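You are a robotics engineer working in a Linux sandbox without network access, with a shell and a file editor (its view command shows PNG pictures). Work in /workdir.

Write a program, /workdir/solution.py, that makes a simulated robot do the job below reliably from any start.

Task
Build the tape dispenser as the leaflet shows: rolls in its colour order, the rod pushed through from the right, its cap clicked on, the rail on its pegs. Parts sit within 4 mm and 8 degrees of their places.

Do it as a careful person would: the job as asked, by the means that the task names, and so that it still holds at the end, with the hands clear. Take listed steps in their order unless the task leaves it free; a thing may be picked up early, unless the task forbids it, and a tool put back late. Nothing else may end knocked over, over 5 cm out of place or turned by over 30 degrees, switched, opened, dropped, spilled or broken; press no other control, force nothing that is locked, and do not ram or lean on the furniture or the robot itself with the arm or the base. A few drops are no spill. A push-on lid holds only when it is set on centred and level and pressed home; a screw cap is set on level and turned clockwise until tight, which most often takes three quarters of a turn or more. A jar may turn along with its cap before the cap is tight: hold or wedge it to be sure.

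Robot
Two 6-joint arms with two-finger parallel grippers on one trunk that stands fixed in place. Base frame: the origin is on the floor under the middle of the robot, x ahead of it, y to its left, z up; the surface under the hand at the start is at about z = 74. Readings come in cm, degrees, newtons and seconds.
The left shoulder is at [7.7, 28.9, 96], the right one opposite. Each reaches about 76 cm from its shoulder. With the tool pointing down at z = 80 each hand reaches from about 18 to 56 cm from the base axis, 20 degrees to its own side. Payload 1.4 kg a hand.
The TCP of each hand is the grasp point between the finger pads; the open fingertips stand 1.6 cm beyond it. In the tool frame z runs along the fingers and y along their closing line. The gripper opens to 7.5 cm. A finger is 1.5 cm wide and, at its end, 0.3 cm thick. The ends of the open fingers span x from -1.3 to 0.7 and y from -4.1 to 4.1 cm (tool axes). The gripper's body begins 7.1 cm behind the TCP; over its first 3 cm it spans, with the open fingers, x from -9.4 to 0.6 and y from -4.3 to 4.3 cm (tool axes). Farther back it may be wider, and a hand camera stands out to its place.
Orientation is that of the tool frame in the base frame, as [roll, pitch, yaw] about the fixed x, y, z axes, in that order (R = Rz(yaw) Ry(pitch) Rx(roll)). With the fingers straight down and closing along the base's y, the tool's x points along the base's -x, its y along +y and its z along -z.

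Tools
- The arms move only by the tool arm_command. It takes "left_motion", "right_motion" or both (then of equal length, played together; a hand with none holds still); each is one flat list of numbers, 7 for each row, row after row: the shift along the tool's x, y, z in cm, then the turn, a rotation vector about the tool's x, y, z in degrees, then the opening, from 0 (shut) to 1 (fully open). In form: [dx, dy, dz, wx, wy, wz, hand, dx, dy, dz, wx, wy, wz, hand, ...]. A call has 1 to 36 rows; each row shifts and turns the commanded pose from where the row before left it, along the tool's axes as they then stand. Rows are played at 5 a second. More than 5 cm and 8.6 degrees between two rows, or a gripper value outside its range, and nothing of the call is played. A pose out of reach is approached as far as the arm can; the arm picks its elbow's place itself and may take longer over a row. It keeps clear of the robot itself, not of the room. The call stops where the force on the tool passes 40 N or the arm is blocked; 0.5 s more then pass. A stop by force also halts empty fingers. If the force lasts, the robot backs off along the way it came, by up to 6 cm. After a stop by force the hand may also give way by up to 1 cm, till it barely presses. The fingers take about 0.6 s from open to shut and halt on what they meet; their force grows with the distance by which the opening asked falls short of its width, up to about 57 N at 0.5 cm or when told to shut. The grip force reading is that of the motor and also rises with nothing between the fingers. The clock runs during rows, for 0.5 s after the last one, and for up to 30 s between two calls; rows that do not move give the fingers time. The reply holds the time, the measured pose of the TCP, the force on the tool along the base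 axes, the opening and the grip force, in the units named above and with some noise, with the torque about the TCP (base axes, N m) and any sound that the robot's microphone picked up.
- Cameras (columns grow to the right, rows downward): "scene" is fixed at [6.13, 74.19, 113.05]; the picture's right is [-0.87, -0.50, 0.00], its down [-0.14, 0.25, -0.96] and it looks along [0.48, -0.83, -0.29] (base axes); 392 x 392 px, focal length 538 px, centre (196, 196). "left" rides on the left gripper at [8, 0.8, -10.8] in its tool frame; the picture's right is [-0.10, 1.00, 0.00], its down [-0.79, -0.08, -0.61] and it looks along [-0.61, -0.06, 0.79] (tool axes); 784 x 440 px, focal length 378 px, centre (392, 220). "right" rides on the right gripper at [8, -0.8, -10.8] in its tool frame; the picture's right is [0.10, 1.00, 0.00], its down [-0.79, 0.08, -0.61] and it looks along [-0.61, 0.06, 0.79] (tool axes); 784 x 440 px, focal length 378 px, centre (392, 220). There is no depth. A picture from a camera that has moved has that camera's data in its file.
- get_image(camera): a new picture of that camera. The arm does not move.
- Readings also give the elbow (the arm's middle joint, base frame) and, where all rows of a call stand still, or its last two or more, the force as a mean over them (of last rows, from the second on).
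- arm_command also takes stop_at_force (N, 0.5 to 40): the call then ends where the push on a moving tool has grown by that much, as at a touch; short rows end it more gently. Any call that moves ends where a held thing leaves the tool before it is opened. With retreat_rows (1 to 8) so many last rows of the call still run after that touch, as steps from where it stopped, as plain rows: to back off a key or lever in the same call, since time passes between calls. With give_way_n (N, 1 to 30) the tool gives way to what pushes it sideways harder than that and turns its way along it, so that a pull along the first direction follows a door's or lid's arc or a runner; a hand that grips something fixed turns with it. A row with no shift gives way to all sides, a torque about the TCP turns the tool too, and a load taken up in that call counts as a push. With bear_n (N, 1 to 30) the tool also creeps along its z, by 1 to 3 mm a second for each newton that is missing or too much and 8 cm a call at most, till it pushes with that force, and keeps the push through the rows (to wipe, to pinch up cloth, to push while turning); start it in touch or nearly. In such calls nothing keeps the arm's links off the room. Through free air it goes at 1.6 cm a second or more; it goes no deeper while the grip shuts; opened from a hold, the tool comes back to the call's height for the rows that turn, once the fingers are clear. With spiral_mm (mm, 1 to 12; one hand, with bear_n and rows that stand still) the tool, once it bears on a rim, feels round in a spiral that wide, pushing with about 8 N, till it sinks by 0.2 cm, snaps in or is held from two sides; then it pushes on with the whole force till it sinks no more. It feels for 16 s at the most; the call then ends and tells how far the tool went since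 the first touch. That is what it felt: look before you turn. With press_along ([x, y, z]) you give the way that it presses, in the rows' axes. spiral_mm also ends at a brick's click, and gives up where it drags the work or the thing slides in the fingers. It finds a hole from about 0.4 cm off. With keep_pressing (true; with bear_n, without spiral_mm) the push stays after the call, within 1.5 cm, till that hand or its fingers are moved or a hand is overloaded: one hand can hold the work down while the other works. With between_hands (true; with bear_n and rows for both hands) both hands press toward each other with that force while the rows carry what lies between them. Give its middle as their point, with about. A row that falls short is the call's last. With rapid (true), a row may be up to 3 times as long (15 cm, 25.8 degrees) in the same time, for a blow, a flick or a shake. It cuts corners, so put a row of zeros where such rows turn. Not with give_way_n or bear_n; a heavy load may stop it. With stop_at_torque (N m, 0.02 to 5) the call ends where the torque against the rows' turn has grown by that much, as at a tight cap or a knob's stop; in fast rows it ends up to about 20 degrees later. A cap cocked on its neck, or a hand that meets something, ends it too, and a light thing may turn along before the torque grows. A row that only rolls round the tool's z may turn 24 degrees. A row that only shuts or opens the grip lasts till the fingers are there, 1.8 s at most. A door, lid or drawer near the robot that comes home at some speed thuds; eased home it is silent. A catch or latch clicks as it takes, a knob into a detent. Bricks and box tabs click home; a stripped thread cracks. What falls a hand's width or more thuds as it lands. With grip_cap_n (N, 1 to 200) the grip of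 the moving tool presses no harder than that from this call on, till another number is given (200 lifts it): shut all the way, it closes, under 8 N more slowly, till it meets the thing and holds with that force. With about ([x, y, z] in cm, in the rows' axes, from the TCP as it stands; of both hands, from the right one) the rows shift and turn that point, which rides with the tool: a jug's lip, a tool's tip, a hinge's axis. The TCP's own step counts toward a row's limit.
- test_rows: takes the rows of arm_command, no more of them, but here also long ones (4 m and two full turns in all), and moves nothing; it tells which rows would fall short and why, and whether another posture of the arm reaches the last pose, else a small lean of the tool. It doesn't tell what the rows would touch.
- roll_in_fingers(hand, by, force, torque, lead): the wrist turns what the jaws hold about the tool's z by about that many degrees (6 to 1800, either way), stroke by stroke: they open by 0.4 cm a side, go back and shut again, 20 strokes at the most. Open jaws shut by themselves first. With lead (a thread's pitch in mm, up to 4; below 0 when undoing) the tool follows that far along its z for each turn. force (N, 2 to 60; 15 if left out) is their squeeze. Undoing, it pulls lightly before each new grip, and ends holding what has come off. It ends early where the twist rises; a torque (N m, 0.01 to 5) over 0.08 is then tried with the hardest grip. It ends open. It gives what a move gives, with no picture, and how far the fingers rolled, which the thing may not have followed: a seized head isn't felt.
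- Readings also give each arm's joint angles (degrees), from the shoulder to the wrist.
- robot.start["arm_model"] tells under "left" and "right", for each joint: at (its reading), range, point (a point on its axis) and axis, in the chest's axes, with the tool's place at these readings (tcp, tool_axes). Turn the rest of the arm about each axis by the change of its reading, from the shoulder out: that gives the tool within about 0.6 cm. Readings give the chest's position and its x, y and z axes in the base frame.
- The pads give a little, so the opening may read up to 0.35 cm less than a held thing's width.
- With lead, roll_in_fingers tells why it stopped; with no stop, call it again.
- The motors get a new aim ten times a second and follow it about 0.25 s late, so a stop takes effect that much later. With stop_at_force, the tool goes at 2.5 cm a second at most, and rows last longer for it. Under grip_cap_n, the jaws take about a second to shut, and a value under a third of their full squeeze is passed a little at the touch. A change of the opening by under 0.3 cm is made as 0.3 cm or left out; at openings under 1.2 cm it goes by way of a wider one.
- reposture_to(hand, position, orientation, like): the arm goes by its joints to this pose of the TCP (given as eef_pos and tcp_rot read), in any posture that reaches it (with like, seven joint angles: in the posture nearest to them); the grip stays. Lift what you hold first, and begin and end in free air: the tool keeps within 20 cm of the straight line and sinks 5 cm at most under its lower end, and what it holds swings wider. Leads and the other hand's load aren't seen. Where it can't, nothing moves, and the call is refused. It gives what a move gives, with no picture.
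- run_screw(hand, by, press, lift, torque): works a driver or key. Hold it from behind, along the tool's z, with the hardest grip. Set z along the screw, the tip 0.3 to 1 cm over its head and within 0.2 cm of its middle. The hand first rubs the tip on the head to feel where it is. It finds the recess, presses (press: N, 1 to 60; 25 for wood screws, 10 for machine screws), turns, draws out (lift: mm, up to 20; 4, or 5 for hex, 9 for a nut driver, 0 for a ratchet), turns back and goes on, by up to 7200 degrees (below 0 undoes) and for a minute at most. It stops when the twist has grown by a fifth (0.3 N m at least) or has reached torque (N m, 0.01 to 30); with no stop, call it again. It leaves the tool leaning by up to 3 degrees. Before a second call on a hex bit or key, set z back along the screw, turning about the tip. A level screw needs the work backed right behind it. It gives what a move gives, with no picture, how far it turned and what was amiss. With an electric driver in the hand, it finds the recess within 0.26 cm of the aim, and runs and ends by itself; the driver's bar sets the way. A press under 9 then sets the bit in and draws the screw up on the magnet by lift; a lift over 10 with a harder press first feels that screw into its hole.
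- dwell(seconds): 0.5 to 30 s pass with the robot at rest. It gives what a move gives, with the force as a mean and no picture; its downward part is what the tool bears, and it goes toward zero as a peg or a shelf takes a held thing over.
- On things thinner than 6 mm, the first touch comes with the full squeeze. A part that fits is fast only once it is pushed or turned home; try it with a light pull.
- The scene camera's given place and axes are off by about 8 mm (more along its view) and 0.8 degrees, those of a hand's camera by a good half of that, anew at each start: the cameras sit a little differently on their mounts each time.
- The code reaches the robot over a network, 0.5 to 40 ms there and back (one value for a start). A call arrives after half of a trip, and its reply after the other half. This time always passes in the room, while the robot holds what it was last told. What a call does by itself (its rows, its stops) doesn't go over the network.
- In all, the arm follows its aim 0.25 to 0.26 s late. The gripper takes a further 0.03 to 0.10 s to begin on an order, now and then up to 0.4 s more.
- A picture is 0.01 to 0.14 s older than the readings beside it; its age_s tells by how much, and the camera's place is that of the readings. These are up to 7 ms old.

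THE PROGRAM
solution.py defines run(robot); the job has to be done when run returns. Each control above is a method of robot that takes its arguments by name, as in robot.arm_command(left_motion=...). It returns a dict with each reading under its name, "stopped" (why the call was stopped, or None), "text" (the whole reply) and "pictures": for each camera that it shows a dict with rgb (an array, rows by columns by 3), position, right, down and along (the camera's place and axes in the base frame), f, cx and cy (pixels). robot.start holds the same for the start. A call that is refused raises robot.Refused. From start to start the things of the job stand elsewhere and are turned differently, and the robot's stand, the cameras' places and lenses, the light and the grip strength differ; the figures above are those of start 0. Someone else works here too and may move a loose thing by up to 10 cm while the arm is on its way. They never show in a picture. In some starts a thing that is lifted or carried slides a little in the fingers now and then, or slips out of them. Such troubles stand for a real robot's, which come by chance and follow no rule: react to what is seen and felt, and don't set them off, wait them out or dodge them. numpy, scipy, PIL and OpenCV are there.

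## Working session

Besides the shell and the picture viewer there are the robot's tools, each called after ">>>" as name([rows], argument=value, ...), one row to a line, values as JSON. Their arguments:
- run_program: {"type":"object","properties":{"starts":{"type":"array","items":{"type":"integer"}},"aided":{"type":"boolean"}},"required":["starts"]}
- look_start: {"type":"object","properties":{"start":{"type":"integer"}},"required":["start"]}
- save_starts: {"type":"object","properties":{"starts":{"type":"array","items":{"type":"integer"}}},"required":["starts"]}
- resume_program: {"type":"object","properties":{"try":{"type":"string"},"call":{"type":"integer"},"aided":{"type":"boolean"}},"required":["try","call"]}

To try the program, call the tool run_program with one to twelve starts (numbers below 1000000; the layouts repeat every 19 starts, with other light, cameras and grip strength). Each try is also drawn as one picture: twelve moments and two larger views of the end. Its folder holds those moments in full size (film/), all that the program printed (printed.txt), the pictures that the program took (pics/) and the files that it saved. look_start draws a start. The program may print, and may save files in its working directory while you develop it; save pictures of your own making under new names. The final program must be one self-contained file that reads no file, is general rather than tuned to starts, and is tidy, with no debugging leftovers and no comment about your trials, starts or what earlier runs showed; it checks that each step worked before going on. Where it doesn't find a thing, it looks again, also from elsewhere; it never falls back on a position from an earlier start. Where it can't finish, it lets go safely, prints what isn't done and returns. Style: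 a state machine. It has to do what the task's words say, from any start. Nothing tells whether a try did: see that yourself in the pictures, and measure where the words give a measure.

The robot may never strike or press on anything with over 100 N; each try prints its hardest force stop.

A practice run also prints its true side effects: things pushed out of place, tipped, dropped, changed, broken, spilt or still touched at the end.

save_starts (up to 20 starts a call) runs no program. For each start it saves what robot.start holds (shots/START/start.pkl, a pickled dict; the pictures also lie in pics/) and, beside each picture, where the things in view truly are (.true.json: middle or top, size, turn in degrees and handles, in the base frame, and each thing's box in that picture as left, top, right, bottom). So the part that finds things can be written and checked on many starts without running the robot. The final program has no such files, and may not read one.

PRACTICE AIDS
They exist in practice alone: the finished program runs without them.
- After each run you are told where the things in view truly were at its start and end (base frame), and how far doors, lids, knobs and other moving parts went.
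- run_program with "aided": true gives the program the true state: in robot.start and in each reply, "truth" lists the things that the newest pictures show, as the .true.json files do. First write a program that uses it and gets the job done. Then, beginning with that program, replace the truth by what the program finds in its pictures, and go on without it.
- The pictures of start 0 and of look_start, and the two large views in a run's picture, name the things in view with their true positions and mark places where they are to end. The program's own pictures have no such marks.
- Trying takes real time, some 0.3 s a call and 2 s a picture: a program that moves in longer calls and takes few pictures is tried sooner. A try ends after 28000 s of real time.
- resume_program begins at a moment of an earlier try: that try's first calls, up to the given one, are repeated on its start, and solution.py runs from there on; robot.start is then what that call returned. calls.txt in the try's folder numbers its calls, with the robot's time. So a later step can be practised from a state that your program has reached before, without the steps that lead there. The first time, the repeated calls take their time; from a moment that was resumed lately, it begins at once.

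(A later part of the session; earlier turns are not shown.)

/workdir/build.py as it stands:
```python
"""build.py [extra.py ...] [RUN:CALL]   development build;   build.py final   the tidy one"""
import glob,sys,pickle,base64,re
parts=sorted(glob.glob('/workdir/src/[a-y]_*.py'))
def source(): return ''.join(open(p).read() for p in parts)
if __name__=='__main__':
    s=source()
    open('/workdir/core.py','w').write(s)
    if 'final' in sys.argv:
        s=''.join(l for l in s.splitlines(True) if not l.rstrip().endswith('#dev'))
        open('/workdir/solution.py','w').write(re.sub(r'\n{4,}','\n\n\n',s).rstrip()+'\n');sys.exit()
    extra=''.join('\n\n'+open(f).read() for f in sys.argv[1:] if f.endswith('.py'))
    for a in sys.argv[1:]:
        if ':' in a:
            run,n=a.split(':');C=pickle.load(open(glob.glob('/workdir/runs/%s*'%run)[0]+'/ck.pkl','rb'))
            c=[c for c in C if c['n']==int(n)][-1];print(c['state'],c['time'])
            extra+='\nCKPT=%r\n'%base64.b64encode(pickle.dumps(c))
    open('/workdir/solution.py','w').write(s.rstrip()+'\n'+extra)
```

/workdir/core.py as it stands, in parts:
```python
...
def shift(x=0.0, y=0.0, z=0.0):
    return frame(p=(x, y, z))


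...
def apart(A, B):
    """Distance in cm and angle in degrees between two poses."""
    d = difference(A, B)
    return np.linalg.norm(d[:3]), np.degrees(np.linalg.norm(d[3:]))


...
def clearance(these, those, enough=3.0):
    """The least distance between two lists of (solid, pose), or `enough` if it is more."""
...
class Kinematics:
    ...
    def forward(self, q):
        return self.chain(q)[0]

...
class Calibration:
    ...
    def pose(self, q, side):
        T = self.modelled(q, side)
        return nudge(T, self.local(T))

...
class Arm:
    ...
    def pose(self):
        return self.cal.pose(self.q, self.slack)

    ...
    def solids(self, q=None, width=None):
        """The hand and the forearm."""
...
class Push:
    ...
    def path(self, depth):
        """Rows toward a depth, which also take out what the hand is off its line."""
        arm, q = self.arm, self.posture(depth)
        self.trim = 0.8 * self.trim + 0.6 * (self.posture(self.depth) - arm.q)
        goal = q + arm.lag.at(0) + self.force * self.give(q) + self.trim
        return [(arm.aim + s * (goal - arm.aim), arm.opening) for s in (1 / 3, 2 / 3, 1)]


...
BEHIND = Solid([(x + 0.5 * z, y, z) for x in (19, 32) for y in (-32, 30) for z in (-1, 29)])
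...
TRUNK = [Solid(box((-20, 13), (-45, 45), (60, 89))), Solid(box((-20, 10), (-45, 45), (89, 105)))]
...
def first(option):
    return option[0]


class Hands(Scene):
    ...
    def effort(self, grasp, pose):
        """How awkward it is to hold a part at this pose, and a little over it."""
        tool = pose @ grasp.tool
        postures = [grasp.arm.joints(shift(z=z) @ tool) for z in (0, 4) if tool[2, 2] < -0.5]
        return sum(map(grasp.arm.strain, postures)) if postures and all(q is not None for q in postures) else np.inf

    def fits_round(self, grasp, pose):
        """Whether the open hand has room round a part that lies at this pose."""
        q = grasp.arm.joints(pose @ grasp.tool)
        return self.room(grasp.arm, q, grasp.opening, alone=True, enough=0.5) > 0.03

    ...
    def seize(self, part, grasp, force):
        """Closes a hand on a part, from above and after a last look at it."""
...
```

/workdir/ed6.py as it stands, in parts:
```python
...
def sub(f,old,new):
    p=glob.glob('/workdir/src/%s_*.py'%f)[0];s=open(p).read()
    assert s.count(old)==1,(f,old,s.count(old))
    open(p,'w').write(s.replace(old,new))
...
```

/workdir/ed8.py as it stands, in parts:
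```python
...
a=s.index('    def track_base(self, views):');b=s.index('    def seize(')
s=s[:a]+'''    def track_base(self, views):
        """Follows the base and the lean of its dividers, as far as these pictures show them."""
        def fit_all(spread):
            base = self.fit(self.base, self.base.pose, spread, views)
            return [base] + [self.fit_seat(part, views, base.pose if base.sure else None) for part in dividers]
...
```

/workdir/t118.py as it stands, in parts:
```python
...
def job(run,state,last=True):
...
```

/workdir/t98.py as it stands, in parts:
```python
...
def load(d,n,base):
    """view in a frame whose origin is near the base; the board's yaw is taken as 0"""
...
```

```bash
cd /workdir; grep -v "^look\|^  trim\|^  vice\|^slid\|^track\|^final\|relocate base\|^lifted\|^at grasp" runs/122*/log.txt | cut -c1-170 | head -150
```

```text
convey rail left 0.39 0.17 1.40 [-5.11 14.94  1.3 ] -120.00 3.50
relocate rail [ 0.   -0.04  0.    0.    0.    0.02] 0.99 104
gripped 1.36 27.90 [-0.16  0.04 -0.15  0.13  0.39  0.21]
down [ 0.05 -0.    0.17  0.11  0.21  0.22]
relocate rail [ 0.21 -0.09  0.    0.    0.    0.22] 1.00 104
TIPPED left [-4.9  14.85  1.3 ] -119.78 1
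found rail [-6.08 12.62  0.7 ] 60.60 0.88 0.75
LIES [-1. -0.  0.] [-6.08 12.62  0.7 ] 60.58
== turn_rail call 552 t 985.20
convey rail left 4.25 0.17 2.90 [-2.1  13.97  0.7 ] 165.00 3.90
relocate rail [-0.01 -0.02  0.   -0.   -0.    0.01] 1.00 109
gripped 2.90 38.60 [-0.05  0.02 -0.09  0.14  0.29 -0.53]
down [ 0.08 -0.01  0.18 -0.17 -0.18  0.15]
relocate rail [-0.35  0.2   0.    0.   -0.    0.68] 0.99 109
chose rail left 4.00 0
relocate rail [-0.01 -0.11  0.    0.   -0.    0.04] 1.00 65
gripped 2.93 57.90 [-0.07  0.04 -0.12  0.22  0.16 -0.21]
relocate rail [ 0.19 -0.01  0.32  0.75 -0.59 -0.22] 0.96 79
gripped 1.30 37.40 [-0.1  -0.05  0.05  0.3   0.18 -0.05]
hold [-0.   -0.02 -0.05 -0.04 -0.11 -0.13] 0.91 58
HOLD right [-0.05 -0.02  0.09  0.14 -0.19  0.08]
relocate rail [-0.88  1.08  0.   -0.   -0.    0.18] 0.52 85
TIPPED left [-5.77  4.13  1.97] -44.76 -1
found rail [-6.33  4.41  0.72] 135.10 0.89 0.75
LIES [-1.    0.    0.03] [-6.33  4.41  0.72] 135.12
== turn_rail call 626 t 1176.00
convey rail left 4.11 0.17 2.90 [-4.03  7.94  0.7 ] -45.00 9.92
relocate rail [-0.06 -0.08 -0.06 -0.78 -0.55  0.1 ] 1.00 107
STOP None time: 1200.1
left_eef_pos: [24.48, 15.71, 79.49]
left_tcp_rot: [-176.6, 9.6, 47.5]
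left_wrist_force: [-0.3, 1.3, 1.2]
left_ft_torque: [-0.03, 0.05, -0.04]
left_gripper_width: 4.61
left_grip_force: 0.0
TROUBLE the fingers did not get round the rail
== recover call 631 t 1201.00
== survey call 632 t 1203.80
relocate rail [ 0.06  0.09  0.07  1.42  1.1  -0.07] 0.98 574
== turn_rail call 655 t 1263.00
convey rail left 4.05 0.17 2.90 [-4.03  7.93  0.7 ] -45.00 9.92
relocate rail [-0.05 -0.05 -0.08 -1.23 -0.57  0.14] 1.00 106
STOP None time: 1287.5
left_eef_pos: [24.38, 15.68, 79.58]
left_tcp_rot: [-176.0, 10.0, 47.5]
left_wrist_force: [1.3, 0.3, 1.3]
left_ft_torque: [-0.04, 0.05, 0.0]
left_gripper_width: 4.64
left_grip_force: 0.0
l
STOP None time: 1288.3
left_eef_pos: [24.38, 15.68, 79.58]
left_tcp_rot: [-176.0, 10.0, 47.5]
left_wrist_force: [0.2, -0.8, 1.9]
left_ft_torque: [-0.03, 0.07, -0.05]
left_gripper_width: 4.64
left_grip_force: 0.
TROUBLE turn_rail the fingers did not get round the rail
== recover call 660 t 1288.30
== survey call 661 t 1291.00
relocate rail [ 0.05  0.04  0.08  0.56  0.03 -0.19] 0.99 562
== turn_rail call 684 t 1349.90
convey rail left 4.11 0.17 2.90 [-4.03  7.93  0.7 ] -45.00 9.92
STOP stopped in row 31 (left hand): the arm was blocked (arm near the robot's body); the commanded pose is now the measured one time: 1370.2
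left_eef_pos: [24.16, 15.77, 80.07]
left_tcp_rot: [-174.2, 9.5, 47.4]
left_wrist_force: [0.2, -0.1, -1.5]
left_ft_torque: [0.0, 0.0, 0.0]
left_gripper_width: 4.64
left_grip_force: 0.0
lef
TROUBLE turn_rail the left arm was stopped on its way: stopped in row 31 (left hand): the arm was blocked (arm near the robot's body); the commanded pose is now the measu
== recover call 685 t 1370.20
== survey call 686 t 1372.70
relocate rail [ 0.    0.01 -0.   -0.14 -0.09 -0.01] 0.98 567
== turn_rail call 709 t 1431.50
convey rail left 4.13 0.17 2.90 [-4.03  7.92  0.7 ] -45.00 9.92
STOP stopped in row 31 (left hand): the arm was blocked (arm near the robot's body); the commanded pose is now the measured one time: 1451.6
left_eef_pos: [24.06, 16.18, 80.01]
left_tcp_rot: [-173.9, 8.5, 47.2]
left_wrist_force: [-0.1, 0.0, -1.3]
left_ft_torque: [0.06, -0.05, -0.01]
left_gripper_width: 4.64
left_grip_force: 0.
TROUBLE turn_rail the left arm was stopped on its way: stopped in row 31 (left hand): the arm was blocked (arm near the robot's body); the commanded pose is now the measu
== recover call 710 t 1451.60
== survey call 711 t 1454.10
relocate rail [0.01 0.01 0.   0.19 0.18 0.04] 0.99 570
== turn_rail call 734 t 1513.10
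convey rail left 4.11 0.17 2.90 [-4.03  7.92  0.7 ] -45.00 9.92
relocate rail [-0.07 -0.07 -0.07 -0.64 -0.45  0.11] 1.00 106
STOP None time: 1536.0
left_eef_pos: [24.73, 15.89, 79.39]
left_tcp_rot: [-176.3, 8.4, 47.7]
left_wrist_force: [-0.7, 1.0, 1.0]
left_ft_torque: [-0.03, 0.03, -0.03]
left_gripper_width: 4.61
left_grip_force: 0.1
TROUBLE turn_rail the fingers did not get round the rail
== recover call 739 t 1536.90
== survey call 740 t 1539.60
relocate rail [ 0.07  0.07  0.06  0.53  0.38 -0.13] 0.97 570
== turn_rail call 763 t 1598.70
convey rail left 4.12 0.17 2.90 [-4.04  7.91  0.7 ] -45.00 9.92
STOP stopped in row 31 (left hand): the arm was blocked (arm near the robot's body); the commanded pose is now the measured one time: 1618.8
left_eef_pos: [24.26, 15.73, 80.53]
left_tcp_rot: [-174.0, 7.9, 47.6]
left_wrist_force: [-0.5, 0.1, -1.7]
left_ft_torque: [-0.04, -0.04, 0.0]
left_gripper_width: 4.64
left_grip_force: 0.1
TROUBLE turn_rail the left arm was stopped on its way: stopped in row 31 (left hand): the arm was blocked (arm near the robot's body); the commanded pose is now the measu
== recover call 764 t 1618.80
== survey call 765 t 1621.30
relocate rail [ 0.   -0.   -0.   -0.   -0.05 -0.03] 0.98 570
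== turn_rail call 788 t 1680.50
convey rail left 4.12 0.17 2.90 [-4.04  7.91  0.7 ] -45.00 9.92
relocate rail [-0.05 -0.06 -0.06 -0.64 -0.32  0.15] 1.00 105
STOP None time: 1705.2
left_eef_pos: [24.51, 15.89, 79.52]
left_tcp_rot: [-176.6, 8.6, 47.8]
left_wrist_force: [0.2, 0.4, 1.7]
left_ft_torque: [-0.03, 0.05, -0.05]
left_gripper_width: 4.55
left_grip_force: 0.0

TROUBLE turn_rail the fingers did not get round the rail
== recover call 793 t 1706.10
== survey call 794 t 1708.80
relocate rail [ 0.01  0.1   0.15  3.79  3.5  -0.17] 0.97 568
== turn_rail call 817 t 1767.50
convey rail left 3.81 0.17 2.90 [-4.04  7.91  0.7 ] -45.00 10.01
relocate rail [-0.07 -0.1  -0.2  -2.33 -1.82  0.26] 1.00 108
STOP None time: 1792.2
left_eef_pos: [24.41, 15.57, 79.34]
left_tcp_rot: [-174.1, 9.8, 47.6]
left_wrist_force: [-0.6, 0.6, 2.3]
left_ft_torque: [-0.01, 0.06, -0.05]
left_gripper_width: 4.55
left_grip_force: 0.1
TROUBLE turn_rail the fingers did not get round the rail
== recover call 822 t 1793.20
== end call 823 t 1795.90
```

```bash
cd /workdir; cat > t123.py <<'E'
from t118 import *
np.set_printoptions(precision=1,suppress=True,linewidth=200)
import re
J=job('122_start412','turn_rail');a=J.left
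T=pickle.load(open('runs/122_start412/trace.pkl','rb'))
for t in T:
    if 'near the robot' in t['text'] or 'short' in t['text']:
        print(t['time'],t['q'],t['aims'][-1],[round(clearance([s],[(b,a.cal.robot) for b in TRUNK],9),1) for s in a.solids(t['q'],4.6)],[round(clearance([s],[(b,a.cal.robot) for b in TRUNK],9),1) for s in a.solids(t['aims'][-1],4.6)][4:])
        print('   ',[l for l in t['text'].splitlines() if 'short' in l or 'elbow' in l or 'near' in l])
E
python3 t123.py | cut -c1-330 | head -12; grep -l "near the robot" runs/*/printed.txt runs/*/log.txt | head -20; cat src/b_kin.py | head -70
```

```text
1200.1 [ 41.6  10.9 138.2  34.5  80.5 -91.5] [ 41.7  16.5 140.5  26.7  81.1 -91.3] [9, np.float64(7.9), np.float64(7.9), np.float64(4.4), np.float64(2.2), np.float64(6.4), 9, np.float64(4.4)] [np.float64(2.1), np.float64(6.3), 9, np.float64(3.9)]
    ['left_elbow: [11.21, 25.4, 121.9]', "left hand out of reach, approached as far as the arm can: row 1 (row 1: the arm would meet the robot's body; short by 0.7 cm and 0.0 degrees)", 'right_elbow: [5.92, -30.0, 122.31]']
1287.5 [ 41.5  11.1 137.6  35.5  80.1 -91.7] [ 41.7  16.8 139.9  27.   81.  -91.2] [9, np.float64(7.9), np.float64(7.8), np.float64(4.4), np.float64(2.2), np.float64(6.4), 9, np.float64(4.5)] [np.float64(2.3), np.float64(6.4), 9, np.float64(4.1)]
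    ['left_elbow: [11.3, 25.3, 121.9]', "left hand out of reach, approached as far as the arm can: row 1 (row 1: the arm would meet the robot's body; short by 0.6 cm and 0.0 degrees)", 'right_elbow: [5.9, -30.0, 122.3]']
1288.3 [ 41.5  11.1 137.6  35.5  80.1 -91.7] [ 41.7  11.3 137.3  34.4  81.  -91.2] [9, np.float64(7.9), np.float64(7.8), np.float64(4.4), np.float64(2.2), np.float64(6.4), 9, np.float64(4.5)] [np.float64(2.6), np.float64(6.7), 9, np.float64(4.5)]
    ['left_elbow: [11.3, 25.3, 121.9]', "left hand out of reach, approached as far as the arm can: row 1 (row 1: the arm would meet the robot's body; short by 0.3 cm and 1.0 degrees)", 'right_elbow: [5.9, -30.0, 122.3]']
1370.2 [ 42.1  11.3 136.1  38.6  80.6 -91.5] [ 41.8  12.4 136.9  35.4  79.6 -92.6] [9, np.float64(7.8), np.float64(7.6), np.float64(4.3), np.float64(2.1), np.float64(6.4), 9, np.float64(4.7)] [np.float64(2.3), np.float64(6.5), 9, np.float64(4.6)]
    ['left_elbow: [11.3, 25.2, 121.89]', 'right_elbow: [6.22, -30.0, 122.29]', "stopped in row 31 (left hand): the arm was blocked (arm near the robot's body); the commanded pose is now the measured one"]
1451.6 [ 42.2  11.1 136.7  38.4  81.6 -91.5] [ 41.8  13.6 137.5  34.9  80.1 -92.6] [9, np.float64(7.6), np.float64(7.5), np.float64(4.1), np.float64(2.0), np.float64(6.2), 9, np.float64(4.6)] [np.float64(2.1), np.float64(6.3), 9, np.float64(4.5)]
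    ['left_elbow: [11.3, 25.22, 121.89]', 'right_elbow: [6.31, -29.98, 122.3]', "stopped in row 31 (left hand): the arm was blocked (arm near the robot's body); the commanded pose is now the measured one"]
1536.0 [ 41.7  11.5 137.9  34.4  81.7 -91.2] [ 41.5  19.  140.3  26.1  80.  -92.6] [9, np.float64(8.1), np.float64(8.1), np.float64(4.6), np.float64(2.4), np.float64(6.5), 9, np.float64(4.4)] [np.float64(2.0), np.float64(6.2), 9, np.float64(4.1)]
    ['left_elbow: [11.4, 25.11, 121.89]', "left hand out of reach, approached as far as the arm can: row 1 (row 1: the arm would meet the robot's body; short by 0.8 cm and 1.0 degrees)", 'right_elbow: [6.2, -30.01, 122.3]']
runs/122_start412/printed.txt
runs/122_start412/log.txt
# ---------------------------------------------------------------- arm model

JOINTS = [0, 1, 3, 4, 5, 6]


class Kinematics:
    """The arm as its motors know it, in the robot's base frame; angles in degrees."""

    def __init__(self, start, hand):
        model = start["arm_model"][hand]
        chest = frame(square_up(np.array(start["chest axes"]).T), start["chest position"])
        self.at = np.array(model["at"], float)[JOINTS]
        self.limits = np.array(model["range"], float)[JOINTS]
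        self.points = apply(chest, model["point"])[JOINTS]
        self.axes = np.array([unit(chest[:3, :3] @ model["axis"][j]) for j in JOINTS])
        self.tool = chest @ frame(square_up(np.array(model["tool_axes"]).T), model["tcp"])
        point, axis = self.points[5], self.axes[5]
        self.wrist = point + axis * ((self.points[4] - point) @ axis)
        self.wrist_in_tool = apply(inverse(self.tool), self.wrist)

    def chain(self, q):
        """The tool's pose and a point and the axis of every joint."""
        R, t, points, axes = EYE, np.zeros(3), [], []
        for point, axis, angle in zip(self.points, self.axes, np.radians(q - self.at)):
            points.append(R @ point + t)
            axes.append(R @ axis)
            R = R @ turn(axis * angle)
            t = points[-1] - R @ point
        return frame(R, t) @ self.tool, np.array(points), np.array(axes)

    def forward(self, q):
        return self.chain(q)[0]

    def jacobian(self, q):
        """Tool shift (cm) and turn (radians) for each degree of each joint."""
        T, points, axes = self.chain(q)
        return np.radians(np.vstack([np.cross(axes, T[:3, 3] - points).T, axes.T]))

    def inverse(self, T):
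        """Joint angles with the elbow up, or None if the pose is too far."""
        p, (up, pitch, _, _, sway, roll) = self.points, self.axes
        wrist = apply(T, self.wrist_in_tool)
        swing = angle_about(up, self.wrist - p[0], wrist - p[0])
        back = turn(-up * swing)
        wrist = p[0] + back @ (wrist - p[0])
        D = back @ T[:3, :3] @ self.tool[:3, :3].T
        side = pitch @ cross(sway, roll)
        lean = (np.arcsin(np.clip(pitch @ D @ roll, -1, 1)) - np.arcsin(pitch @ roll)) * np.sign(side)
        leaned = turn(sway * lean)
        total = angle_about(pitch, leaned @ roll, D @ roll)
        pitched = turn(pitch * total)
        twist = angle_about(roll, sway, (pitched @ leaned).T @ D @ sway)
        reach = wrist - pitched @ (self.wrist - p[3]) - p[1]
        upper, fore = p[2] - p[1], p[3] - p[2]
        bend = (reach @ reach - upper @ upper - fore @ fore) / (2 * np.linalg.norm(upper) * np.linalg.norm(fore))
        if abs(bend) > 1:
            return None
        rest = angle_about(pitch, upper, fore)
        elbow = np.sign(rest) * np.arccos(bend) - rest
        shoulder = angle_about(pitch, upper + turn(pitch * elbow) @ fore, reach)
        q = self.at + np.degrees([swing, shoulder, elbow, total - shoulder - elbow, lean, twist])
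        middle = self.limits.mean(1)
        return middle + wrap(q - middle)


class Calibration:
    """Where the hand truly is for given motor angles, learnt from the camera's fixes on the board.

    Its unknowns are the joints' zero errors, their sag under gravity, their play and the
    board's place. What they leave unexplained at the newest fix is applied near that fix.
```

```bash
cd /workdir && cat > t124.py <<'E'
from t118 import *
import os
out=[]
for d in sorted(glob.glob('runs/097_*')+glob.glob('runs/110_*')+glob.glob('runs/086_*')):
    try: J=job(os.path.basename(d),'set_roll')
    except Exception as e: continue
    T=pickle.load(open(d+'/trace.pkl','rb'));best=[9]*8
    for t in T:
        a=J.left if t['hand']=='left' else J.right
        if a.kin.forward(t['q'])[0,3]>30: continue
        best=np.minimum(best,[clearance([s],[(b,a.cal.robot) for b in TRUNK],5) for s in a.solids(t['q'],4)])
    print(os.path.basename(d),'palm %.1f wrist %.1f camera %.1f forearm %.1f'%tuple(best[4:]))
E
timeout 500 python3 t124.py
```

```text
086_start124 palm 3.1 wrist 5.0 camera 3.3 forearm 1.2
086_start125 palm 3.7 wrist 5.0 camera 1.7 forearm 3.4
086_start126 palm 2.7 wrist 5.0 camera 1.7 forearm 2.3
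086_start127 palm 3.7 wrist 5.0 camera 1.8 forearm 3.2
086_start128 palm 3.0 wrist 4.9 camera 3.3 forearm 0.9
086_start129 palm 3.4 wrist 5.0 camera 2.1 forearm 3.1
086_start130 palm 5.0 wrist 5.0 camera 2.6 forearm 5.0
086_start131 palm 3.3 wrist 5.0 camera 3.5 forearm 1.5
086_start132 palm 2.6 wrist 4.5 camera 1.5 forearm 1.2
086_start133 palm 5.0 wrist 5.0 camera 3.5 forearm 3.9
086_start134 palm 4.3 wrist 5.0 camera 3.3 forearm 3.7
086_start135 palm 5.0 wrist 5.0 camera 1.6 forearm 4.9
097_start160 palm 3.2 wrist 5.0 camera 1.8 forearm 1.7
097_start161 palm 3.3 wrist 5.0 camera 3.0 forearm 1.2
097_start162 palm 3.1 wrist 4.9 camera 3.4 forearm 0.8
097_start163 palm 3.5 wrist 5.0 camera 1.7 forearm 3.2
097_start164 palm 2.5 wrist 5.0 camera 1.7 forearm 2.3
097_start165 palm 3.4 wrist 5.0 camera 1.7 forearm 3.2
097_start166 palm 3.2 wrist 5.0 camera 2.9 forearm 1.0
097_start167 palm 3.3 wrist 5.0 camera 2.0 forearm 3.1
097_start168 palm 5.0 wrist 5.0 camera 2.6 forearm 5.0
097_start169 palm 2.7 wrist 4.9 camera 3.5 forearm 1.6
097_start170 palm 2.7 wrist 4.5 camera 1.3 forearm 1.2
097_start171 palm 5.0 wrist 5.0 camera 3.5 forearm 3.9
110_start277 palm 3.6 wrist 5.0 camera 1.9 forearm 3.2
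110_start403 palm 4.0 wrist 5.0 camera 3.2 forearm 4.0
110_start412 palm 3.7 wrist 5.0 camera 1.8 forearm 3.2
110_start417 palm 2.6 wrist 4.5 camera 1.4 forearm 1.1
110_start432 palm 3.1 wrist 5.0 camera 3.3 forearm 1.2
110_start461 palm 5.0 wrist 5.0 camera 3.4 forearm 3.4
110_start467 palm 3.7 wrist 5.0 camera 1.7 forearm 3.2
110_start476 palm 4.3 wrist 5.0 camera 3.7 forearm 3.7
110_start508 palm 3.3 wrist 5.0 camera 3.3 forearm 1.1
110_start538 palm 1.9 wrist 4.5 camera 3.3 forearm 1.7
110_start552 palm 4.3 wrist 5.0 camera 1.7 forearm 3.5
```

```bash
cd /workdir && python3 - <<'E'
from ed6 import sub
sub('h','''        self.racks, self.leaflet, self.mixed = [], (BEHIND, shift()), False
''','''        self.racks, self.leaflet, self.mixed, self.failed = [], (BEHIND, shift()), False, []
''')
sub('i','''    def approaches(self, grasp, poses):
        """Those of the poses at which a hand can take a part like that, with their cost, the easiest first."""
        options = sorted(((self.effort(grasp, pose) + 4 * (1 - pose[2, 2]), pose) for pose in poses), key=first)
        return ((cost, pose) for cost, pose in options if cost < np.inf and self.fits_round(grasp, pose))
''','''    def distrust(self, tool):
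        """A cost that grows each time that a hand has failed to take a part from about this pose."""
        return sum(0.7 * max(1 - angle / 45, 0) for far, angle in (apart(tool, T) for T in self.failed) if far < 2)

    def approaches(self, grasp, poses):
        """Those of the poses at which a hand can take a part like that, with their cost, the easiest first."""
        costs = (self.effort(grasp, pose) + 4 * (1 - pose[2, 2]) + self.distrust(pose @ grasp.tool) for pose in poses)
        options = sorted(zip(costs, poses), key=first)
        return ((cost, pose) for cost, pose in options if cost < np.inf and self.fits_round(grasp, pose))
''')
sub('i','''        tool = self.seize(part, grasp, force)
        arm.origin = part.pose
''','''        try:
            tool = self.seize(part, grasp, force)
        except Trouble:
            self.failed.append(part.pose @ grasp.tool)
            raise
        arm.origin = part.pose
''')
E
sed -i 's/^SEED,SIGNS=.*/SEED,SIGNS=1,(1,-1)/' xside.py && python3 build.py xdev.py xside.py 110_start412:510
```

```text
set_rail 892.1
```

>>> resume_program(try="110_start412", call=510)

```text
start 412: the program ran to its end; ended at 2215 s after 714 calls; force stops 0; side effects: tape divider is still touched; tape rod is still touched; picture: runs/123_start412/film.png
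truly, at the start (base frame, cm): dispenser base middle [34.2, 10.3, 76.8], turned 125.0 degrees; divider middle [38.5, 48.8, 78.5], turned -90.0 degrees; divider middle [38.6, 44.8, 78.5], turned -90.0 degrees; divider middle [38.6, 40.8, 78.5], turned -90.0 degrees; divider middle [38.6, 36.8, 78.5], turned -90.0 degrees; divider middle [38.6, 32.8, 78.5], turned -90.0 degrees; divider middle [38.6, 28.8, 78.5], turned -90.0 degrees; washi tape middle [25.1, -16.9, 77.2], turned 179.0 degrees; washi tape middle [25.1, -28.1, 77.2], turned 179.0 degrees; washi tape middle [25.1, -5.7, 77.2], turned 179.0 degrees; washi tape middle [25.1, -22.5, 77.2], turned 179.0 degrees; washi tape middle [25.1, -11.3, 77.2], turned 179.0 degrees; dispenser rod middle [43.1, -16.4, 76.2], turned -92.0 degrees; front rail middle [22.1, 11.8, 76.3], turned -90.0 degrees; end cap middle [25.6, 32.8, 76.2], turned -90.0 degrees; blue project board middle [30.6, 10.3, 75.1], turned -90.0 degrees
truly, at the end (base frame, cm): dispenser base middle [36.0, 4.8, 76.8], turned -86.0 degrees; divider middle [36.6, 13.3, 80.0], turned 94.0 degrees; divider middle [36.9, 9.9, 80.0], turned 94.0 degrees; divider middle [37.1, 6.5, 80.0], turned 94.0 degrees; divider middle [37.3, 3.1, 80.0], turned 94.0 degrees; divider middle [37.5, -0.2, 80.0], turned -86.0 degrees; divider middle [37.7, -3.3, 80.0], turned -86.0 degrees; washi tape middle [36.8, 11.6, 79.8], turned 4.0 degrees; washi tape middle [37.0, 8.3, 79.8], turned 4.0 degrees; washi tape middle [37.2, 5.0, 79.8], turned 4.0 degrees; dispenser rod middle [37.2, 4.8, 79.8], turned 3.0 degrees; front rail middle [40.9, -14.0, 76.3], turned 86.0 degrees; end cap middle [36.7, 15.0, 79.8], turned 3.0 degrees; blue project board middle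 [30.6, 10.5, 75.1], turned -90.0 degrees; tape dispenser leaflet middle [64.6, 1.1, 87.3], turned -94.0 degrees; folded teal t-shirt middle [49.9, -47.8, 75.0], turned -91.0 degrees
turn_rail: the fingers did not get round the rail
set_rail: the rail misses its pegs
set_rail: the rail misses its pegs
set_rail: the rail misses its pegs
set_rail: the rail misses its pegs
set_rail: the rail misses its pegs
set_rail: the rail misses its pegs
lift_clear: the right hand has met something on its way
Not done: the rail is not built in.
```

```bash
cd /workdir; grep -v "^look\|^  trim\|^  vice\|^slid\|^track\|^final\|relocate base\|^lifted\|^at grasp\|^left_\|^right_" runs/123*/log.txt | cut -c1-170 | tail -n +18 | head -90
```

```text
relocate rail [ 0.16  0.03  0.2   0.93 -0.81 -0.25] 0.99 81
gripped 1.30 37.00 [-0.15 -0.07  0.03  0.01  0.36  0.04]
hold [ 0.   -0.   -0.08  0.28 -0.37 -0.26] 0.91 58
HOLD right [-0.12 -0.02  0.12  0.13 -0.73  0.1 ]
relocate rail [-0.03 -0.47 -0.   -0.   -0.    0.08] 1.00 92
TIPPED left [-5.07  2.52  1.91] -44.82 -1
found rail [-6.54  4.37  0.72] 135.10 0.90 0.75
LIES [-1.    0.    0.03] [-6.55  4.36  0.72] 135.14
== turn_rail call 626 t 1177.50
convey rail left 4.13 0.17 2.90 [-4.03  7.93  0.7 ] -60.00 9.92
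relocate rail [-0.04 -0.05 -0.05 -0.61 -0.3   0.15] 1.00 107
STOP None time: 1203.5

TROUBLE turn_rail the fingers did not get round the rail
== recover call 631 t 1204.40
== survey call 632 t 1207.10
relocate rail [ 0.04  0.05  0.05  0.99  0.69 -0.11] 0.97 569
== turn_rail call 655 t 1266.30
convey rail left 4.09 0.17 2.90 [-4.02  7.93  0.7 ] -45.00 9.92
relocate rail [ 0.02  0.02 -0.11 -0.27 -0.91  0.04] 0.95 106
gripped 2.93 33.70 [ 0.09 -0.14 -0.07 -0.16 -0.06 -0.03]
down [ 0.    0.01  0.04  0.18  0.18 -0.28]
relocate rail [ 0.17 -0.23  0.    0.   -0.   -0.31] 1.00 109
chose rail left 4.00 0
relocate rail [ 0.06  0.1   0.    0.   -0.   -0.17] 1.00 63
gripped 2.93 58.10 [ 0.07 -0.    0.14 -0.02 -0.32 -0.3 ]
relocate rail [ 0.13 -0.02  0.28  0.66 -0.6  -0.18] 0.98 81
gripped 1.30 37.70 [-0.14 -0.01  0.07  0.24 -0.11  0.01]
== set_rail call 692 t 1364.80
hold [ 0.03 -0.09 -0.03  0.19 -0.8   0.12] 0.97 164
poise [-1.44 -0.41  1.08 -1.54 -0.41  0.94]
hold [-0.    0.01 -0.01 -0.15 -0.14 -0.15] 0.99 173
poise [ 0.08 -0.12  0.04  0.23 -0.12  0.02]
hold [-0.    0.    0.   -0.06  0.04 -0.04] 1.00 172
poise [-0.11  0.02  0.03 -0.05  0.02  0.02]
guided [-0.07  0.01  1.71  0.05  0.09 -0.17]
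guided [-0.05 -0.01 -0.01  0.11  0.01  0.1 ]
hold [-0.    0.01  0.01 -0.21  0.06 -0.02] 0.99 172
poise [ 0.    0.03  0.04 -0.05  0.03  0.02]
hold [-0.   -0.01  0.01 -0.04  0.05 -0.01] 0.99 171
poise [0.07 0.   0.05 0.05 0.   0.02]
guided [ 0.06  0.04  1.78  0.17 -0.33  0.  ]
guided [ 0.09  0.06  0.08  0.11 -0.2   0.06]
hold [ 0.   -0.01  0.   -0.29 -0.13  0.06] 1.00 171
poise [ 0.06 -0.1   0.07  0.05 -0.1   0.01]
hold [-0.   -0.01  0.   -0.09 -0.   -0.02] 0.99 172
poise [-0.   -0.02  0.03  0.02 -0.02  0.02]
guided [ 0.01  0.01  1.76 -0.03 -0.04 -0.07]
guided [ 0.03  0.02  0.03 -0.01 -0.04  0.02]
hold [-0.   -0.01  0.   -0.04 -0.    0.  ] 0.99 172
poise [0.03 0.23 0.03 0.02 0.23 0.02]
hold [-0.    0.01  0.    0.01  0.04 -0.01] 1.00 172
poise [0.08 0.03 0.04 0.04 0.03 0.02]
guided [ 0.03  0.01  1.74 -0.01  0.02  0.13]
guided [ 0.04  0.02  0.04  0.09 -0.01 -0.06]
hold [ 0.   -0.01  0.   -0.06  0.02  0.01] 0.99 172
poise [-0.09 -0.06  0.03 -0.07 -0.06  0.02]
hold [-0.   -0.    0.    0.06  0.02 -0.01] 1.00 172
poise [-0.06 -0.01  0.04 -0.04 -0.01  0.02]
guided [-0.04  0.    1.76  0.01  0.05 -0.02]
guided [-0.02 -0.01  0.01  0.    0.05 -0.01]
hold [-0.    0.    0.   -0.09  0.02 -0.  ] 1.00 172
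poise [ 0.18 -0.    0.03  0.2  -0.    0.02]
hold [ 0.    0.    0.    0.04 -0.    0.  ] 1.00 170
poise [ 0.02  0.06  0.04 -0.07  0.06  0.02]
guided [ 0.05  0.04  1.76 -0.05 -0.    0.21]
guided [ 0.07 -0.01  0.03  0.02 -0.06  0.1 ]
TROUBLE set_rail the rail misses its pegs
== recover call 746 t 1425.70
== survey call 747 t 1428.10
== set_rail call 771 t 1490.70
hold [-0.    0.   -0.13  1.03 -0.05  0.01] 0.96 165
poise [-1.36  0.01  0.88 -1.3   0.01  0.8 ]
hold [ 0.    0.04 -0.01 -0.12  0.19  0.03] 0.99 171
poise [ 0.27 -0.09  0.01  0.3  -0.09  0.01]
hold [-0.   -0.    0.01  0.2  -0.16 -0.08] 1.00 172
poise [-0.03 -0.    0.03 -0.02 -0.    0.02]
guided [ 0.01 -0.03  1.68  0.29 -0.34 -0.18]
guided [ 0.01 -0.01 -0.03  0.29 -0.36  0.02]
hold [-0.   -0.01  0.02 -0.39  0.02  0.02] 0.99 171
poise [-0.    0.02  0.03 -0.02  0.02  0.02]
hold [ 0.    0.    0.01 -0.05  0.03  0.  ] 0.99 173
poise [-0.   -0.12  0.03  0.01 -0.12  0.02]
hold [-0.    0.   -0.   -0.08 -0.01  0.01] 0.99 171
poise [-0.05  0.06  0.03 -0.06  0.06  0.02]
guided [ 0.02  0.02  1.73  0.09 -0.26 -0.13]
guided [-0.01 -0.11  0.04 -0.2  -0.09  0.16]
hold [-0.   -0.    0.   -0.08 -0.04  0.02] 0.99 170
poise [-0.08 -0.16  0.09 -0.17 -0.16  0.02]
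hold [-0.   -0.01  0.    0.13  0.02 -0.02] 0.99 173
```

```bash
cd /workdir && grep -n "^look\|^== \|found rail\|relocate rail\|TIPPED" runs/123*/log.txt | cut -c1-70 | sed -n '1,75p' | awk '{printf "%s | ", $0} END {print ""}' | sed 's/True \[[^]]*\]//g' | cut -c1-3000; cat kv.py
```

```text
2:look 0 left  901.80 | 3:relocate rail [-0.   -0.04  0.    0.    0.    0.03] 1.00 104 | 9:look 1 left  919.70 | 10:relocate rail [ 0.39 -0.21  0.    0.    0.   -0.2 ] 1.00 104 | 12:TIPPED left [-4.71 14.73  1.3 ] -120.21 1 | 13:look 2 left  934.70 | 14:look 3 left  939.30 | 15:look 4 left  943.90 | 16:look 5 left  948.50 | 17:look 6 left  954.00 | 18:look 7 right  962.20 | 19:look 8 right  966.80 | 20:look 9 right  971.40 | 21:look 10 right  976.00 | 22:look 11 right  981.40 | 25:found rail [-5.99 12.46  0.7 ] 60.60 0.89 0.75 | 27:== turn_rail call 552 t 984.60 | 29:look 12 left  1002.60 | 30:relocate rail [-0.   -0.03  0.   -0.   -0.    0.04] 1.00 109 | 36:look 13 left  1024.90 | 37:relocate rail [-0.56  0.1   0.   -0.    0.   -0.13] 0.99 109 | 40:look 14 left  1037.20 | 41:relocate rail [-0.01 -0.11  0.    0.   -0.    0.04] 1.00 67 | 46:look 15 right  1066.10 | 47:relocate rail [ 0.16  0.03  0.2   0.93 -0.81 -0.25] 0.99 81 | 50:look 16 right  1071.50 | 53:look 17 right  1098.30 | 54:relocate rail [-0.03 -0.47 -0.   -0.   -0.    0.08] 1.00 92 | 56:TIPPED left [-5.07  2.52  1.91] -44.82 -1 | 57:look 18 left  1127.40 | 58:look 19 left  1132.00 | 59:look 20 left  1136.90 | 60:look 21 left  1141.50 | 61:look 22 left  1146.90 | 62:look 23 right  1155.10 | 63:look 24 right  1159.70 | 64:look 25 right  1164.30 | 65:look 26 right  1168.90 | 66:look 27 right  1174.30 | 69:found rail [-6.54  4.37  0.72] 135.10 0.90 0.75 | 71:== turn_rail call 626 t 1177.50 | 73:look 28 left  1199.90 | 74:relocate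 rail [-0.04 -0.05 -0.05 -0.61 -0.3   0.15] 1.00 107 | 86:== recover call 631 t 1204.40 | 87:== survey call 632 t 1207.10 | 88:look 29 left  1216.00 | 89:look 30 left  1220.60 | 90:look 31 left  1225.20 | 91:look 32 left  1229.80 | 92:look 33 left  1235.30 | 93:look 34 right  1243.70 | 94:look 35 right  1248.30 | 95:look 36 right  1252.90 | 96:look 37 right  1257.70 | 97:look 38 right  1263.20 | 100:relocate rail [ 0.04  0.05  0.05  0.99  0.69 -0.11] 0.97 569 | 102:== turn_rail call 655 t 1266.30 | 104:look 39 left  1285.80 | 105:relocate rail [ 0.02  0.02 -0.11 -0.27 -0.91  0.04] 0.95 106 | 111:look 40 left  1317.00 | 112:relocate rail [ 0.17 -0.23  0.    0.   -0.   -0.31] 1.00 109 | 115:look 41 left  1328.20 | 116:relocate rail [ 0.06  0.1   0.    0.   -0.   -0.17] 1.00 63 | 121:look 42 right  1349.30 | 122:relocate rail [ 0.13 -0.02  0.28  0.66 -0.6  -0.18] 0.98 81 | 125:== set_rail call 692 t 1364.80 | 126:look 43 left  1372.00 | 127:look 44 right  1368.80 | 128:look 45 left  1372.00 | 137:look 46 right  1384.50 | 138:look 47 left  1372.00 | 144:look 48 right  1389.70 | 145:look 49 left  1372.00 | 151:look 50 right  1393.00 | 152:look 51 left  1372.00 | 
from dbg import *
import sys,glob
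class R: start=pickle.load(open('/workdir/shots/0/start.pkl','rb'))
def keep(run):
    d=glob.glob('/workdir/runs/%s*'%run)[0];return pickle.load(open(d+'/keep.pkl','rb'))
def kview(k):
    v=View(dict(rgb=cv2.imdecode(k['jpg'],1),f=k['f'],cx=392,cy=220,right=[1,0,0],down=[0,1,0],along=[0,0,1],position=[0,0,0]))
    v.stand(k['tool'],inverse(k['tool'])@k['pose'],k['width']);v.fixed=k['fixed'];return v
def scene(k):
    S=Scene(R)
    for p,T in zip(S.parts,k['parts']): p.pose=T
    return S
def draw(k,zoom=1,crop=None,S=None):
    v=kview(k);S=S or scene(k)
    im=cv2.resize(v.raw.astype(np.uint8),None,fx=zoom,fy=zoom,interpolation=cv2.INTER_CUBIC)
    for p in S.parts:
        if p.pose is None: continue
        pts,n,o=p.shape.edges(v,p.pose,S.bodies([p]))
        for q in v.project(apply(p.pose,pts))[::2 if zoom<2 else 1]: cv2.circle(im,(int(round((q[0]*zoom-.5)*16)),int(round((q[1]*zoom-.5)*16))),12,(0,255,0),-1,cv2.LINE_AA,4)
    if crop: im=im[int(crop[1]*zoom):int(crop[3]*zoom),int(crop[0]*zoom):int(crop[2]*zoom)]
    return Image.fromarray(im)
if __name__=='__main__':
    K=keep(sys.argv[1]);raw='raw' in sys.argv;idx=[int(a) for a in sys.argv[4:] if a!='raw']
    mont([Image.fromarray(kview(K[i]).raw.astype(np.uint8)) if raw else draw(K[i]) for i in idx],'/workdir/v/a.png',int(sys.argv[2]),float(sys.argv[3]),idx)
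```

```bash
cd /workdir && cat src/d_fit.py; sed -n 1,95p src/c_view.py
```

```text
# ---------------------------------------------------------------- fitting outlines

def along_path(points, spacing):
    """Evenly spaced points of a polyline, with its direction at each."""
    points = np.asarray(points, float)
    steps = np.diff(points, axis=0)
    lengths = np.maximum(np.linalg.norm(steps, axis=1), 1e-9)
    ends = np.cumsum(lengths)
    count = max(int(ends[-1] / spacing), 1)
    at = (np.arange(count) + 0.5) * ends[-1] / count
    i = np.searchsorted(ends, at)
    directions = steps[i] / lengths[i, None]
    return points[i + 1] - directions * (ends[i] - at)[:, None], directions


def closed(points):
    return np.vstack([points, points[:1]])


class Shape:
    """A rigid part: convex bodies, and borders of its faces that show as edges.

    A border is a polyline and its face's normal; the face lies to the left of it. The colour
    is one for all, or one for each outlined body.
    """

    def __init__(self, colour, bodies, outlined=(), borders=(), spacing=0.3):
        self.colours, self.spacing = (colour,) if isinstance(colour, str) else colour, spacing
        self.solids = [Solid(points) for points in bodies]
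        self.outlined = [self.solids[i] for i in outlined]
        self.points = np.vstack([solid.points for solid in self.solids])
        self.borders = np.zeros((0, 4, 3))
        for path, normal in borders:
            points, directions = along_path(path, spacing)
            normals = np.tile(np.asarray(normal, float), (len(points), 1))
            rows = np.stack([points, directions, np.cross(normals, directions), normals], 1)
            self.borders = np.vstack([self.borders, rows])

    def at(self, pose):
        return [(solid, pose) for solid in self.solids]

    def edges(self, view, pose, others):
        """Visible edge points in the part's frame, their outward picture normals and their body (-1 on borders)."""
        eye = apply(inverse(pose), view.pose[:3, 3])
        sight = eye - self.borders[:, 0]
        facing = (sight * self.borders[:, 3]).sum(1) > 0.15 * np.linalg.norm(sight, axis=1)
        rows = [self.borders[facing, :3]]
        for solid in self.outlined:
            corners = view.project(apply(pose, solid.points)).astype(np.float32)
            hull = cv2.convexHull(corners, returnPoints=False).ravel()
            points, directions = along_path(closed(solid.points[hull]), self.spacing)
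            rows.append(np.stack([points, directions, solid.centre - points], 1))
        points, directions, inward = np.vstack(rows).transpose(1, 0, 2)
        body = np.repeat(np.arange(len(rows)) - 1, [len(row) for row in rows])
        uv, ahead, within = (view.project(apply(pose, points + 0.01 * d)) for d in (0, directions, inward))
        normals = (ahead - uv)[:, ::-1] * [1, -1]
        normals /= np.maximum(np.linalg.norm(normals, axis=1, keepdims=True), 1e-9)
        normals *= -np.sign(((within - uv) * normals).sum(1, keepdims=True))
        keep = view.inside(uv, 6) & (apply(inverse(view.pose) @ pose, points)[:, 2] > 2)
        if "steel" in self.colours:   # its underside mirrors the mat
            keep &= (body != self.colours.index("steel")) | (points * (1, 0, 1) @ pose[2, :3] > -0.2)
        if keep.any():
            world = apply(pose, points[keep])
            keep[keep] = ~view.hidden(world, others) & ~view.hidden(world, self.at(pose), -0.03, fingers=False)
        return points[keep], normals[keep], body[keep]


def edge_candidates(view, colours, uv, normals, body, reach):
    """Offsets along the normals at which the picture has an edge of that material, and their scores."""
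    t = np.arange(-reach - 4, reach + 5)
    line = uv[:, None] + t[:, None] * normals[:, None]
    beside = 1.2 * normals[:, None, ::-1] * [1, -1]
    rgb = sum(sample(view.raw, line + k * beside) for k in (-1, 0, 1)) * view.gain / 3
    material = np.choose(body.clip(0, len(colours) - 1)[:, None], [view.likeness(c, line) for c in colours])
    material = np.maximum(material, 0.6 * view.likeness("glare", line))

    def moved(values, *offsets):
        return sum(values[:, 4 + k:len(t) - 4 + k] for k in offsets) / len(offsets)

    slope = np.zeros(rgb.shape[:2])
    slope[:, 1:-1] = np.linalg.norm(rgb[:, 2:] - rgb[:, :-2], axis=2)
    before, here, after = (moved(slope, k) for k in (-1, 0, 1))
    step = np.linalg.norm(moved(rgb, 2, 3) - moved(rgb, -2, -3), axis=2)
    contrast = np.minimum(2 * here, step) / (moved(rgb, 0).mean(2) + 40)
    score = contrast ** 2 / (contrast ** 2 + 0.2 ** 2) * (0.15 + 0.85 * moved(material, -3, -4))
    score *= 1 - 0.5 * (body >= 0)[:, None] * moved(material, 3, 4)
    score *= (here >= before) & (here > after) & view.inside(line[:, 4:-4], 5)
    clear = moved(sample(view.clear(), line), 0)
    score *= clear >= clear[:, reach, None]   # an edge that is expected in the open is not the outline of a finger
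    bend = np.maximum(2 * here - before - after, 1e-6).clip(np.abs(after - before))
    return t[4:-4] + 0.5 * (after - before) / bend, score


class Fit:
    """The pose at which a shape's edges match the pictures best, near an expected pose.

    The spread holds the expected error along (cm) and about (degrees) the shape's own axes through the pivot.
    Of the `count` edge points in sight, `support` is the share that the pictures bear out.
    """

    def __init__(self, shape, expected, spread, views, others=(), pivot=(0, 0, 0)):
        self.shape, self.views, self.others, self.pivot = shape, views, others, np.array(pivot, float)
        self.scale = np.r_[spread[:3], np.radians(spread[3:])]
        self.pose, self.state = expected, np.zeros(6)
        self.support, self.count = 0.0, 0
        if self.measure(None):
            self.guess()
            self.refine((3, 2))
        if self.measure(6):
            self.refine((2, 1.3, 1))
        if self.measure(4):
            self.refine((1, 0.8, 0.8))
            self.count, self.support = len(self.J), float((self.matches(1.2)[1] > 0.2).mean())

    @property
    def sure(self):
        return self.count > 25 and self.support > 0.6

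    @property
    def evidence(self):
        return self.count * (self.support - 0.5)

    def measure(self, reach):
        found = []
        for view in self.views:
            points, normals, body = self.shape.edges(view, self.pose, self.others)
            if len(points):
                T = inverse(view.pose) @ self.pose
                local = apply(T, points)
                pull = np.c_[normals, -(normals * local[:, :2]).sum(1) / local[:, 2]]
                pull = pull * view.f / local[:, 2:] @ T[:3, :3]
                J = np.c_[pull, np.cross(points - self.pivot, pull)] * self.scale
                found.append((view, view.project(apply(self.pose, points)), normals, body, J))
        if sum(len(f[1]) for f in found) < 8:
            return False
        self.J, self.step = np.vstack([f[4] for f in found]), np.zeros(6)
        self.reach = reach or int(np.clip(2.5 * np.percentile(np.linalg.norm(self.J, axis=1), 80), 6, 45))
        candidates = [edge_candidates(f[0], self.shape.colours, *f[1:4], self.reach) for f in found]
        self.offsets, self.scores = (np.vstack(c) for c in zip(*candidates))
        return True

    def guess(self):
        """Random search over the whole spread, narrowing round the best matches."""
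        random, few = np.random.default_rng(0), slice(None, None, 1 + len(self.J) // 250)
        J, scores, rows = self.J[few], self.scores[few], np.arange(len(self.J[few]))
        best, width = np.zeros((1, 6)), 1.2
        for blur in (self.reach / 7, self.reach / 12, self.reach / 20, 0):
            blur = max(blur, 1.2)
            shifts = np.arange(-int(2.5 * blur), int(2.5 * blur) + 1)
            padded = np.pad(scores, ((0, 0), (len(shifts), len(shifts))))
            profile = np.max([np.roll(padded, k, 1) * np.exp(-0.5 * (k / blur) ** 2) for k in shifts], axis=0)
            parents = best[random.integers(len(best), size=1500)]
            tried = np.vstack([best, parents + width * random.normal(size=parents.shape)])
            tried *= self.scale > 0
            columns = np.rint(tried @ J.T + self.reach + len(shifts)).astype(int).clip(0, profile.shape[1] - 1)
            merit = profile[rows, columns].mean(1) - 0.006 * (tried ** 2).sum(1)
            best, width = tried[np.argsort(-merit)[:12]], width / 2.5
        self.step = best[0]

    def matches(self, width):
        misses = self.offsets - (self.J @ self.step)[:, None]
        value = self.scores * np.exp(-0.5 * (misses / width) ** 2)
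        rows, best = np.arange(len(value)), value.argmax(1)
        return self.offsets[rows, best], value[rows, best]

    def refine(self, widths):
        for width in widths:
            targets, weights = self.matches(width)
            weighted = self.J.T * weights * 0.5
            self.step = np.linalg.solve(weighted @ self.J + np.eye(6), weighted @ targets - self.state)
        move = self.step * self.scale
        self.pose = self.pose @ frame(turn(move[3:]), move[:3] + self.pivot) @ shift(*-self.pivot)
        self.state = self.state + self.step


# ---------------------------------------------------------------- pictures

GRID = 2.0
BOARD = np.array([17.0, 43.0])
MAT_COLOUR = np.array([101.0, 120.0, 158.0])


def ground(points):
    """The level of the board, or of the table round it, under these points."""
    return -0.8 * (np.abs(points[..., :2]) > BOARD + 0.5).any(-1)


def sample(image, uv):
    """Bilinear samples at pixel coordinates; zero outside the picture."""
    points = (uv.reshape(-1, 2) - 0.5).clip(-9999, 9999).astype(np.float32)
    padded = np.zeros((-(-max(len(points), 1) // 1000) * 1000, 2), np.float32)
    padded[:len(points)] = points
    out = cv2.remap(image, padded.reshape(-1, 1000, 2), None, cv2.INTER_LINEAR, borderValue=0)
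    channels = image.shape[2:]
    return out.reshape((-1,) + channels)[:len(points)].reshape(uv.shape[:-1] + channels).astype(np.float32)


def ramp(value, low, high):
    return np.clip((value - low) / (high - low), 0, 1)


def square(size):
    return np.ones((size, size), np.uint8)


def band(value, low, high, soft):
    return ramp(value, low - soft, low + soft) * (1 - ramp(value, high - soft, high + soft))


def mat_gain(raw, usual):
    """The factors that give the mat about its standard colour, or the usual ones if too little of it shows."""
    small = cv2.GaussianBlur(raw.astype(np.float32), (0, 0), 2)[::4, ::4].reshape(-1, 3) + 1
    r, g, b = (small * usual).T
    mat = (b > 1.18 * r) & (b > 1.08 * g) & (g > 0.97 * r) & (g < 1.5 * r) & (b > 20)
    if mat.any():
        blueness = np.log(b / r)
        mat &= (blueness > 0.63 * np.percentile(blueness[mat], 75)) & (b > 0.5 * np.percentile(b[mat], 85))
    if mat.sum() < 300:
        return usual
    gain = (MAT_COLOUR + 1) / np.median(small[mat], axis=0)
    sheen = np.clip(0.4 * np.log(gain / gain[1]), -0.06, 0.06)   # this much of the mat's cast is not the light's
    return np.float32(gain / np.exp(sheen))


class Shades:
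    """The colours of a picture, scaled by a gain."""

    def __init__(self, raw, gain):
        self.raw = raw.astype(np.float32)
        r, g, b = cv2.split(np.log(cv2.GaussianBlur(self.raw * gain, (0, 0), 1.0) + 8))
        self.warm, self.tint, self.light = r - b, r + b - 2 * g, g - float(np.log(MAT_COLOUR[1] + 8))
        self.hue, self.chroma = np.degrees(np.arctan2(self.tint, self.warm)), np.hypot(self.tint, self.warm)

    def hued(self, low, high, chroma):
        half = (high - low) / 2
        outside = ramp(np.abs(wrap(self.hue - low - half)), half - 3, half + 3)
        return (1 - outside) * ramp(self.chroma, 0.8 * chroma, 1.2 * chroma)


COLOURS = {
    "mat": lambda s: s.hued(143, 179, 0.24) * (1 - ramp(s.chroma, 0.6, 0.7)) * ramp(s.light, -1.3, -1.0),
    "white": lambda s: band(s.warm, -0.17, 0.24, 0.05) * band(s.tint, -0.17, 0.14, 0.04) * ramp(s.light, -0.6, -0.3),
    "steel": lambda s: band(s.warm, -0.2, 0.4, 0.05) * band(s.tint, -0.17, 0.14, 0.04) * ramp(s.light, -0.6, -0.3),
    "wood": lambda s: np.max([s.hued(-22, 20, 0.25), 0.4 * s.hued(-42, 0, 0.25),   # a roll throws its colour on it
                              s.hued(-50, 20, 0.13) * ramp(s.raw[..., 0], 240, 250)], axis=0),
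    "table": lambda s: ramp(s.warm, -0.1, 0.1),
    "glare": lambda s: np.maximum(ramp(s.light, 0.3, 0.5) * (1 - ramp(s.chroma, 0.15, 0.3)),
                                  ramp(s.raw[..., 1], 238, 250)),
    "dark": lambda s: band(s.warm, -0.33, 0.33, 0.05) * (1 - ramp(s.light, 0.0, 0.25)),
    "red": lambda s: np.maximum(s.hued(26, 56, 0.42), 0.45 * s.hued(50, 70, 0.55)),    # in shade, red is like pink
    "rosy": lambda s: np.max([s.hued(56, 96, 0.17), s.hued(88, 136, 0.24),
                              0.45 * s.hued(40, 62, 0.55)], axis=0),                   # over wood, pink is like red
    "violet": lambda s: s.hued(56, 136, 0.24) * ramp(s.hue, 56, 136),
    "blue": lambda s: np.maximum(s.hued(180, 228, 0.2), s.hued(162, 200, 0.62)),
    "green": lambda s: np.maximum(s.hued(234, 292, 0.22), 0.45 * s.hued(280, 306, 0.22)),
    "yellow": lambda s: np.maximum(s.hued(298, 338, 0.2), 0.45 * s.hued(330, 345, 0.4)),   # in shade, like wood
}


class View:
    """One picture of a hand camera, with the camera's pose and the fingers in front of it."""

    def __init__(self, picture, gain=1.0):
        self.raw = np.ascontiguousarray(np.asarray(picture["rgb"])[..., :3], np.uint8)
        self.f, self.centre = picture["f"], np.array([picture["cx"], picture["cy"]])
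        self.size = np.array(self.raw.shape[1::-1])
        self.given = frame(square_up(np.array([picture[k] for k in ("right", "down", "along")]).T), picture["position"])
        self.pose, self.fixed, self.fingers, self.tool = None, False, [], None
        self.gain, self.uncovered = mat_gain(self.raw, gain), None
        shades = Shades(self.raw, self.gain)
```

```bash
cd /workdir && python3 kv.py 123 3 0.62 14 15 16 39 42 44 raw
```

```text
(no output)
```

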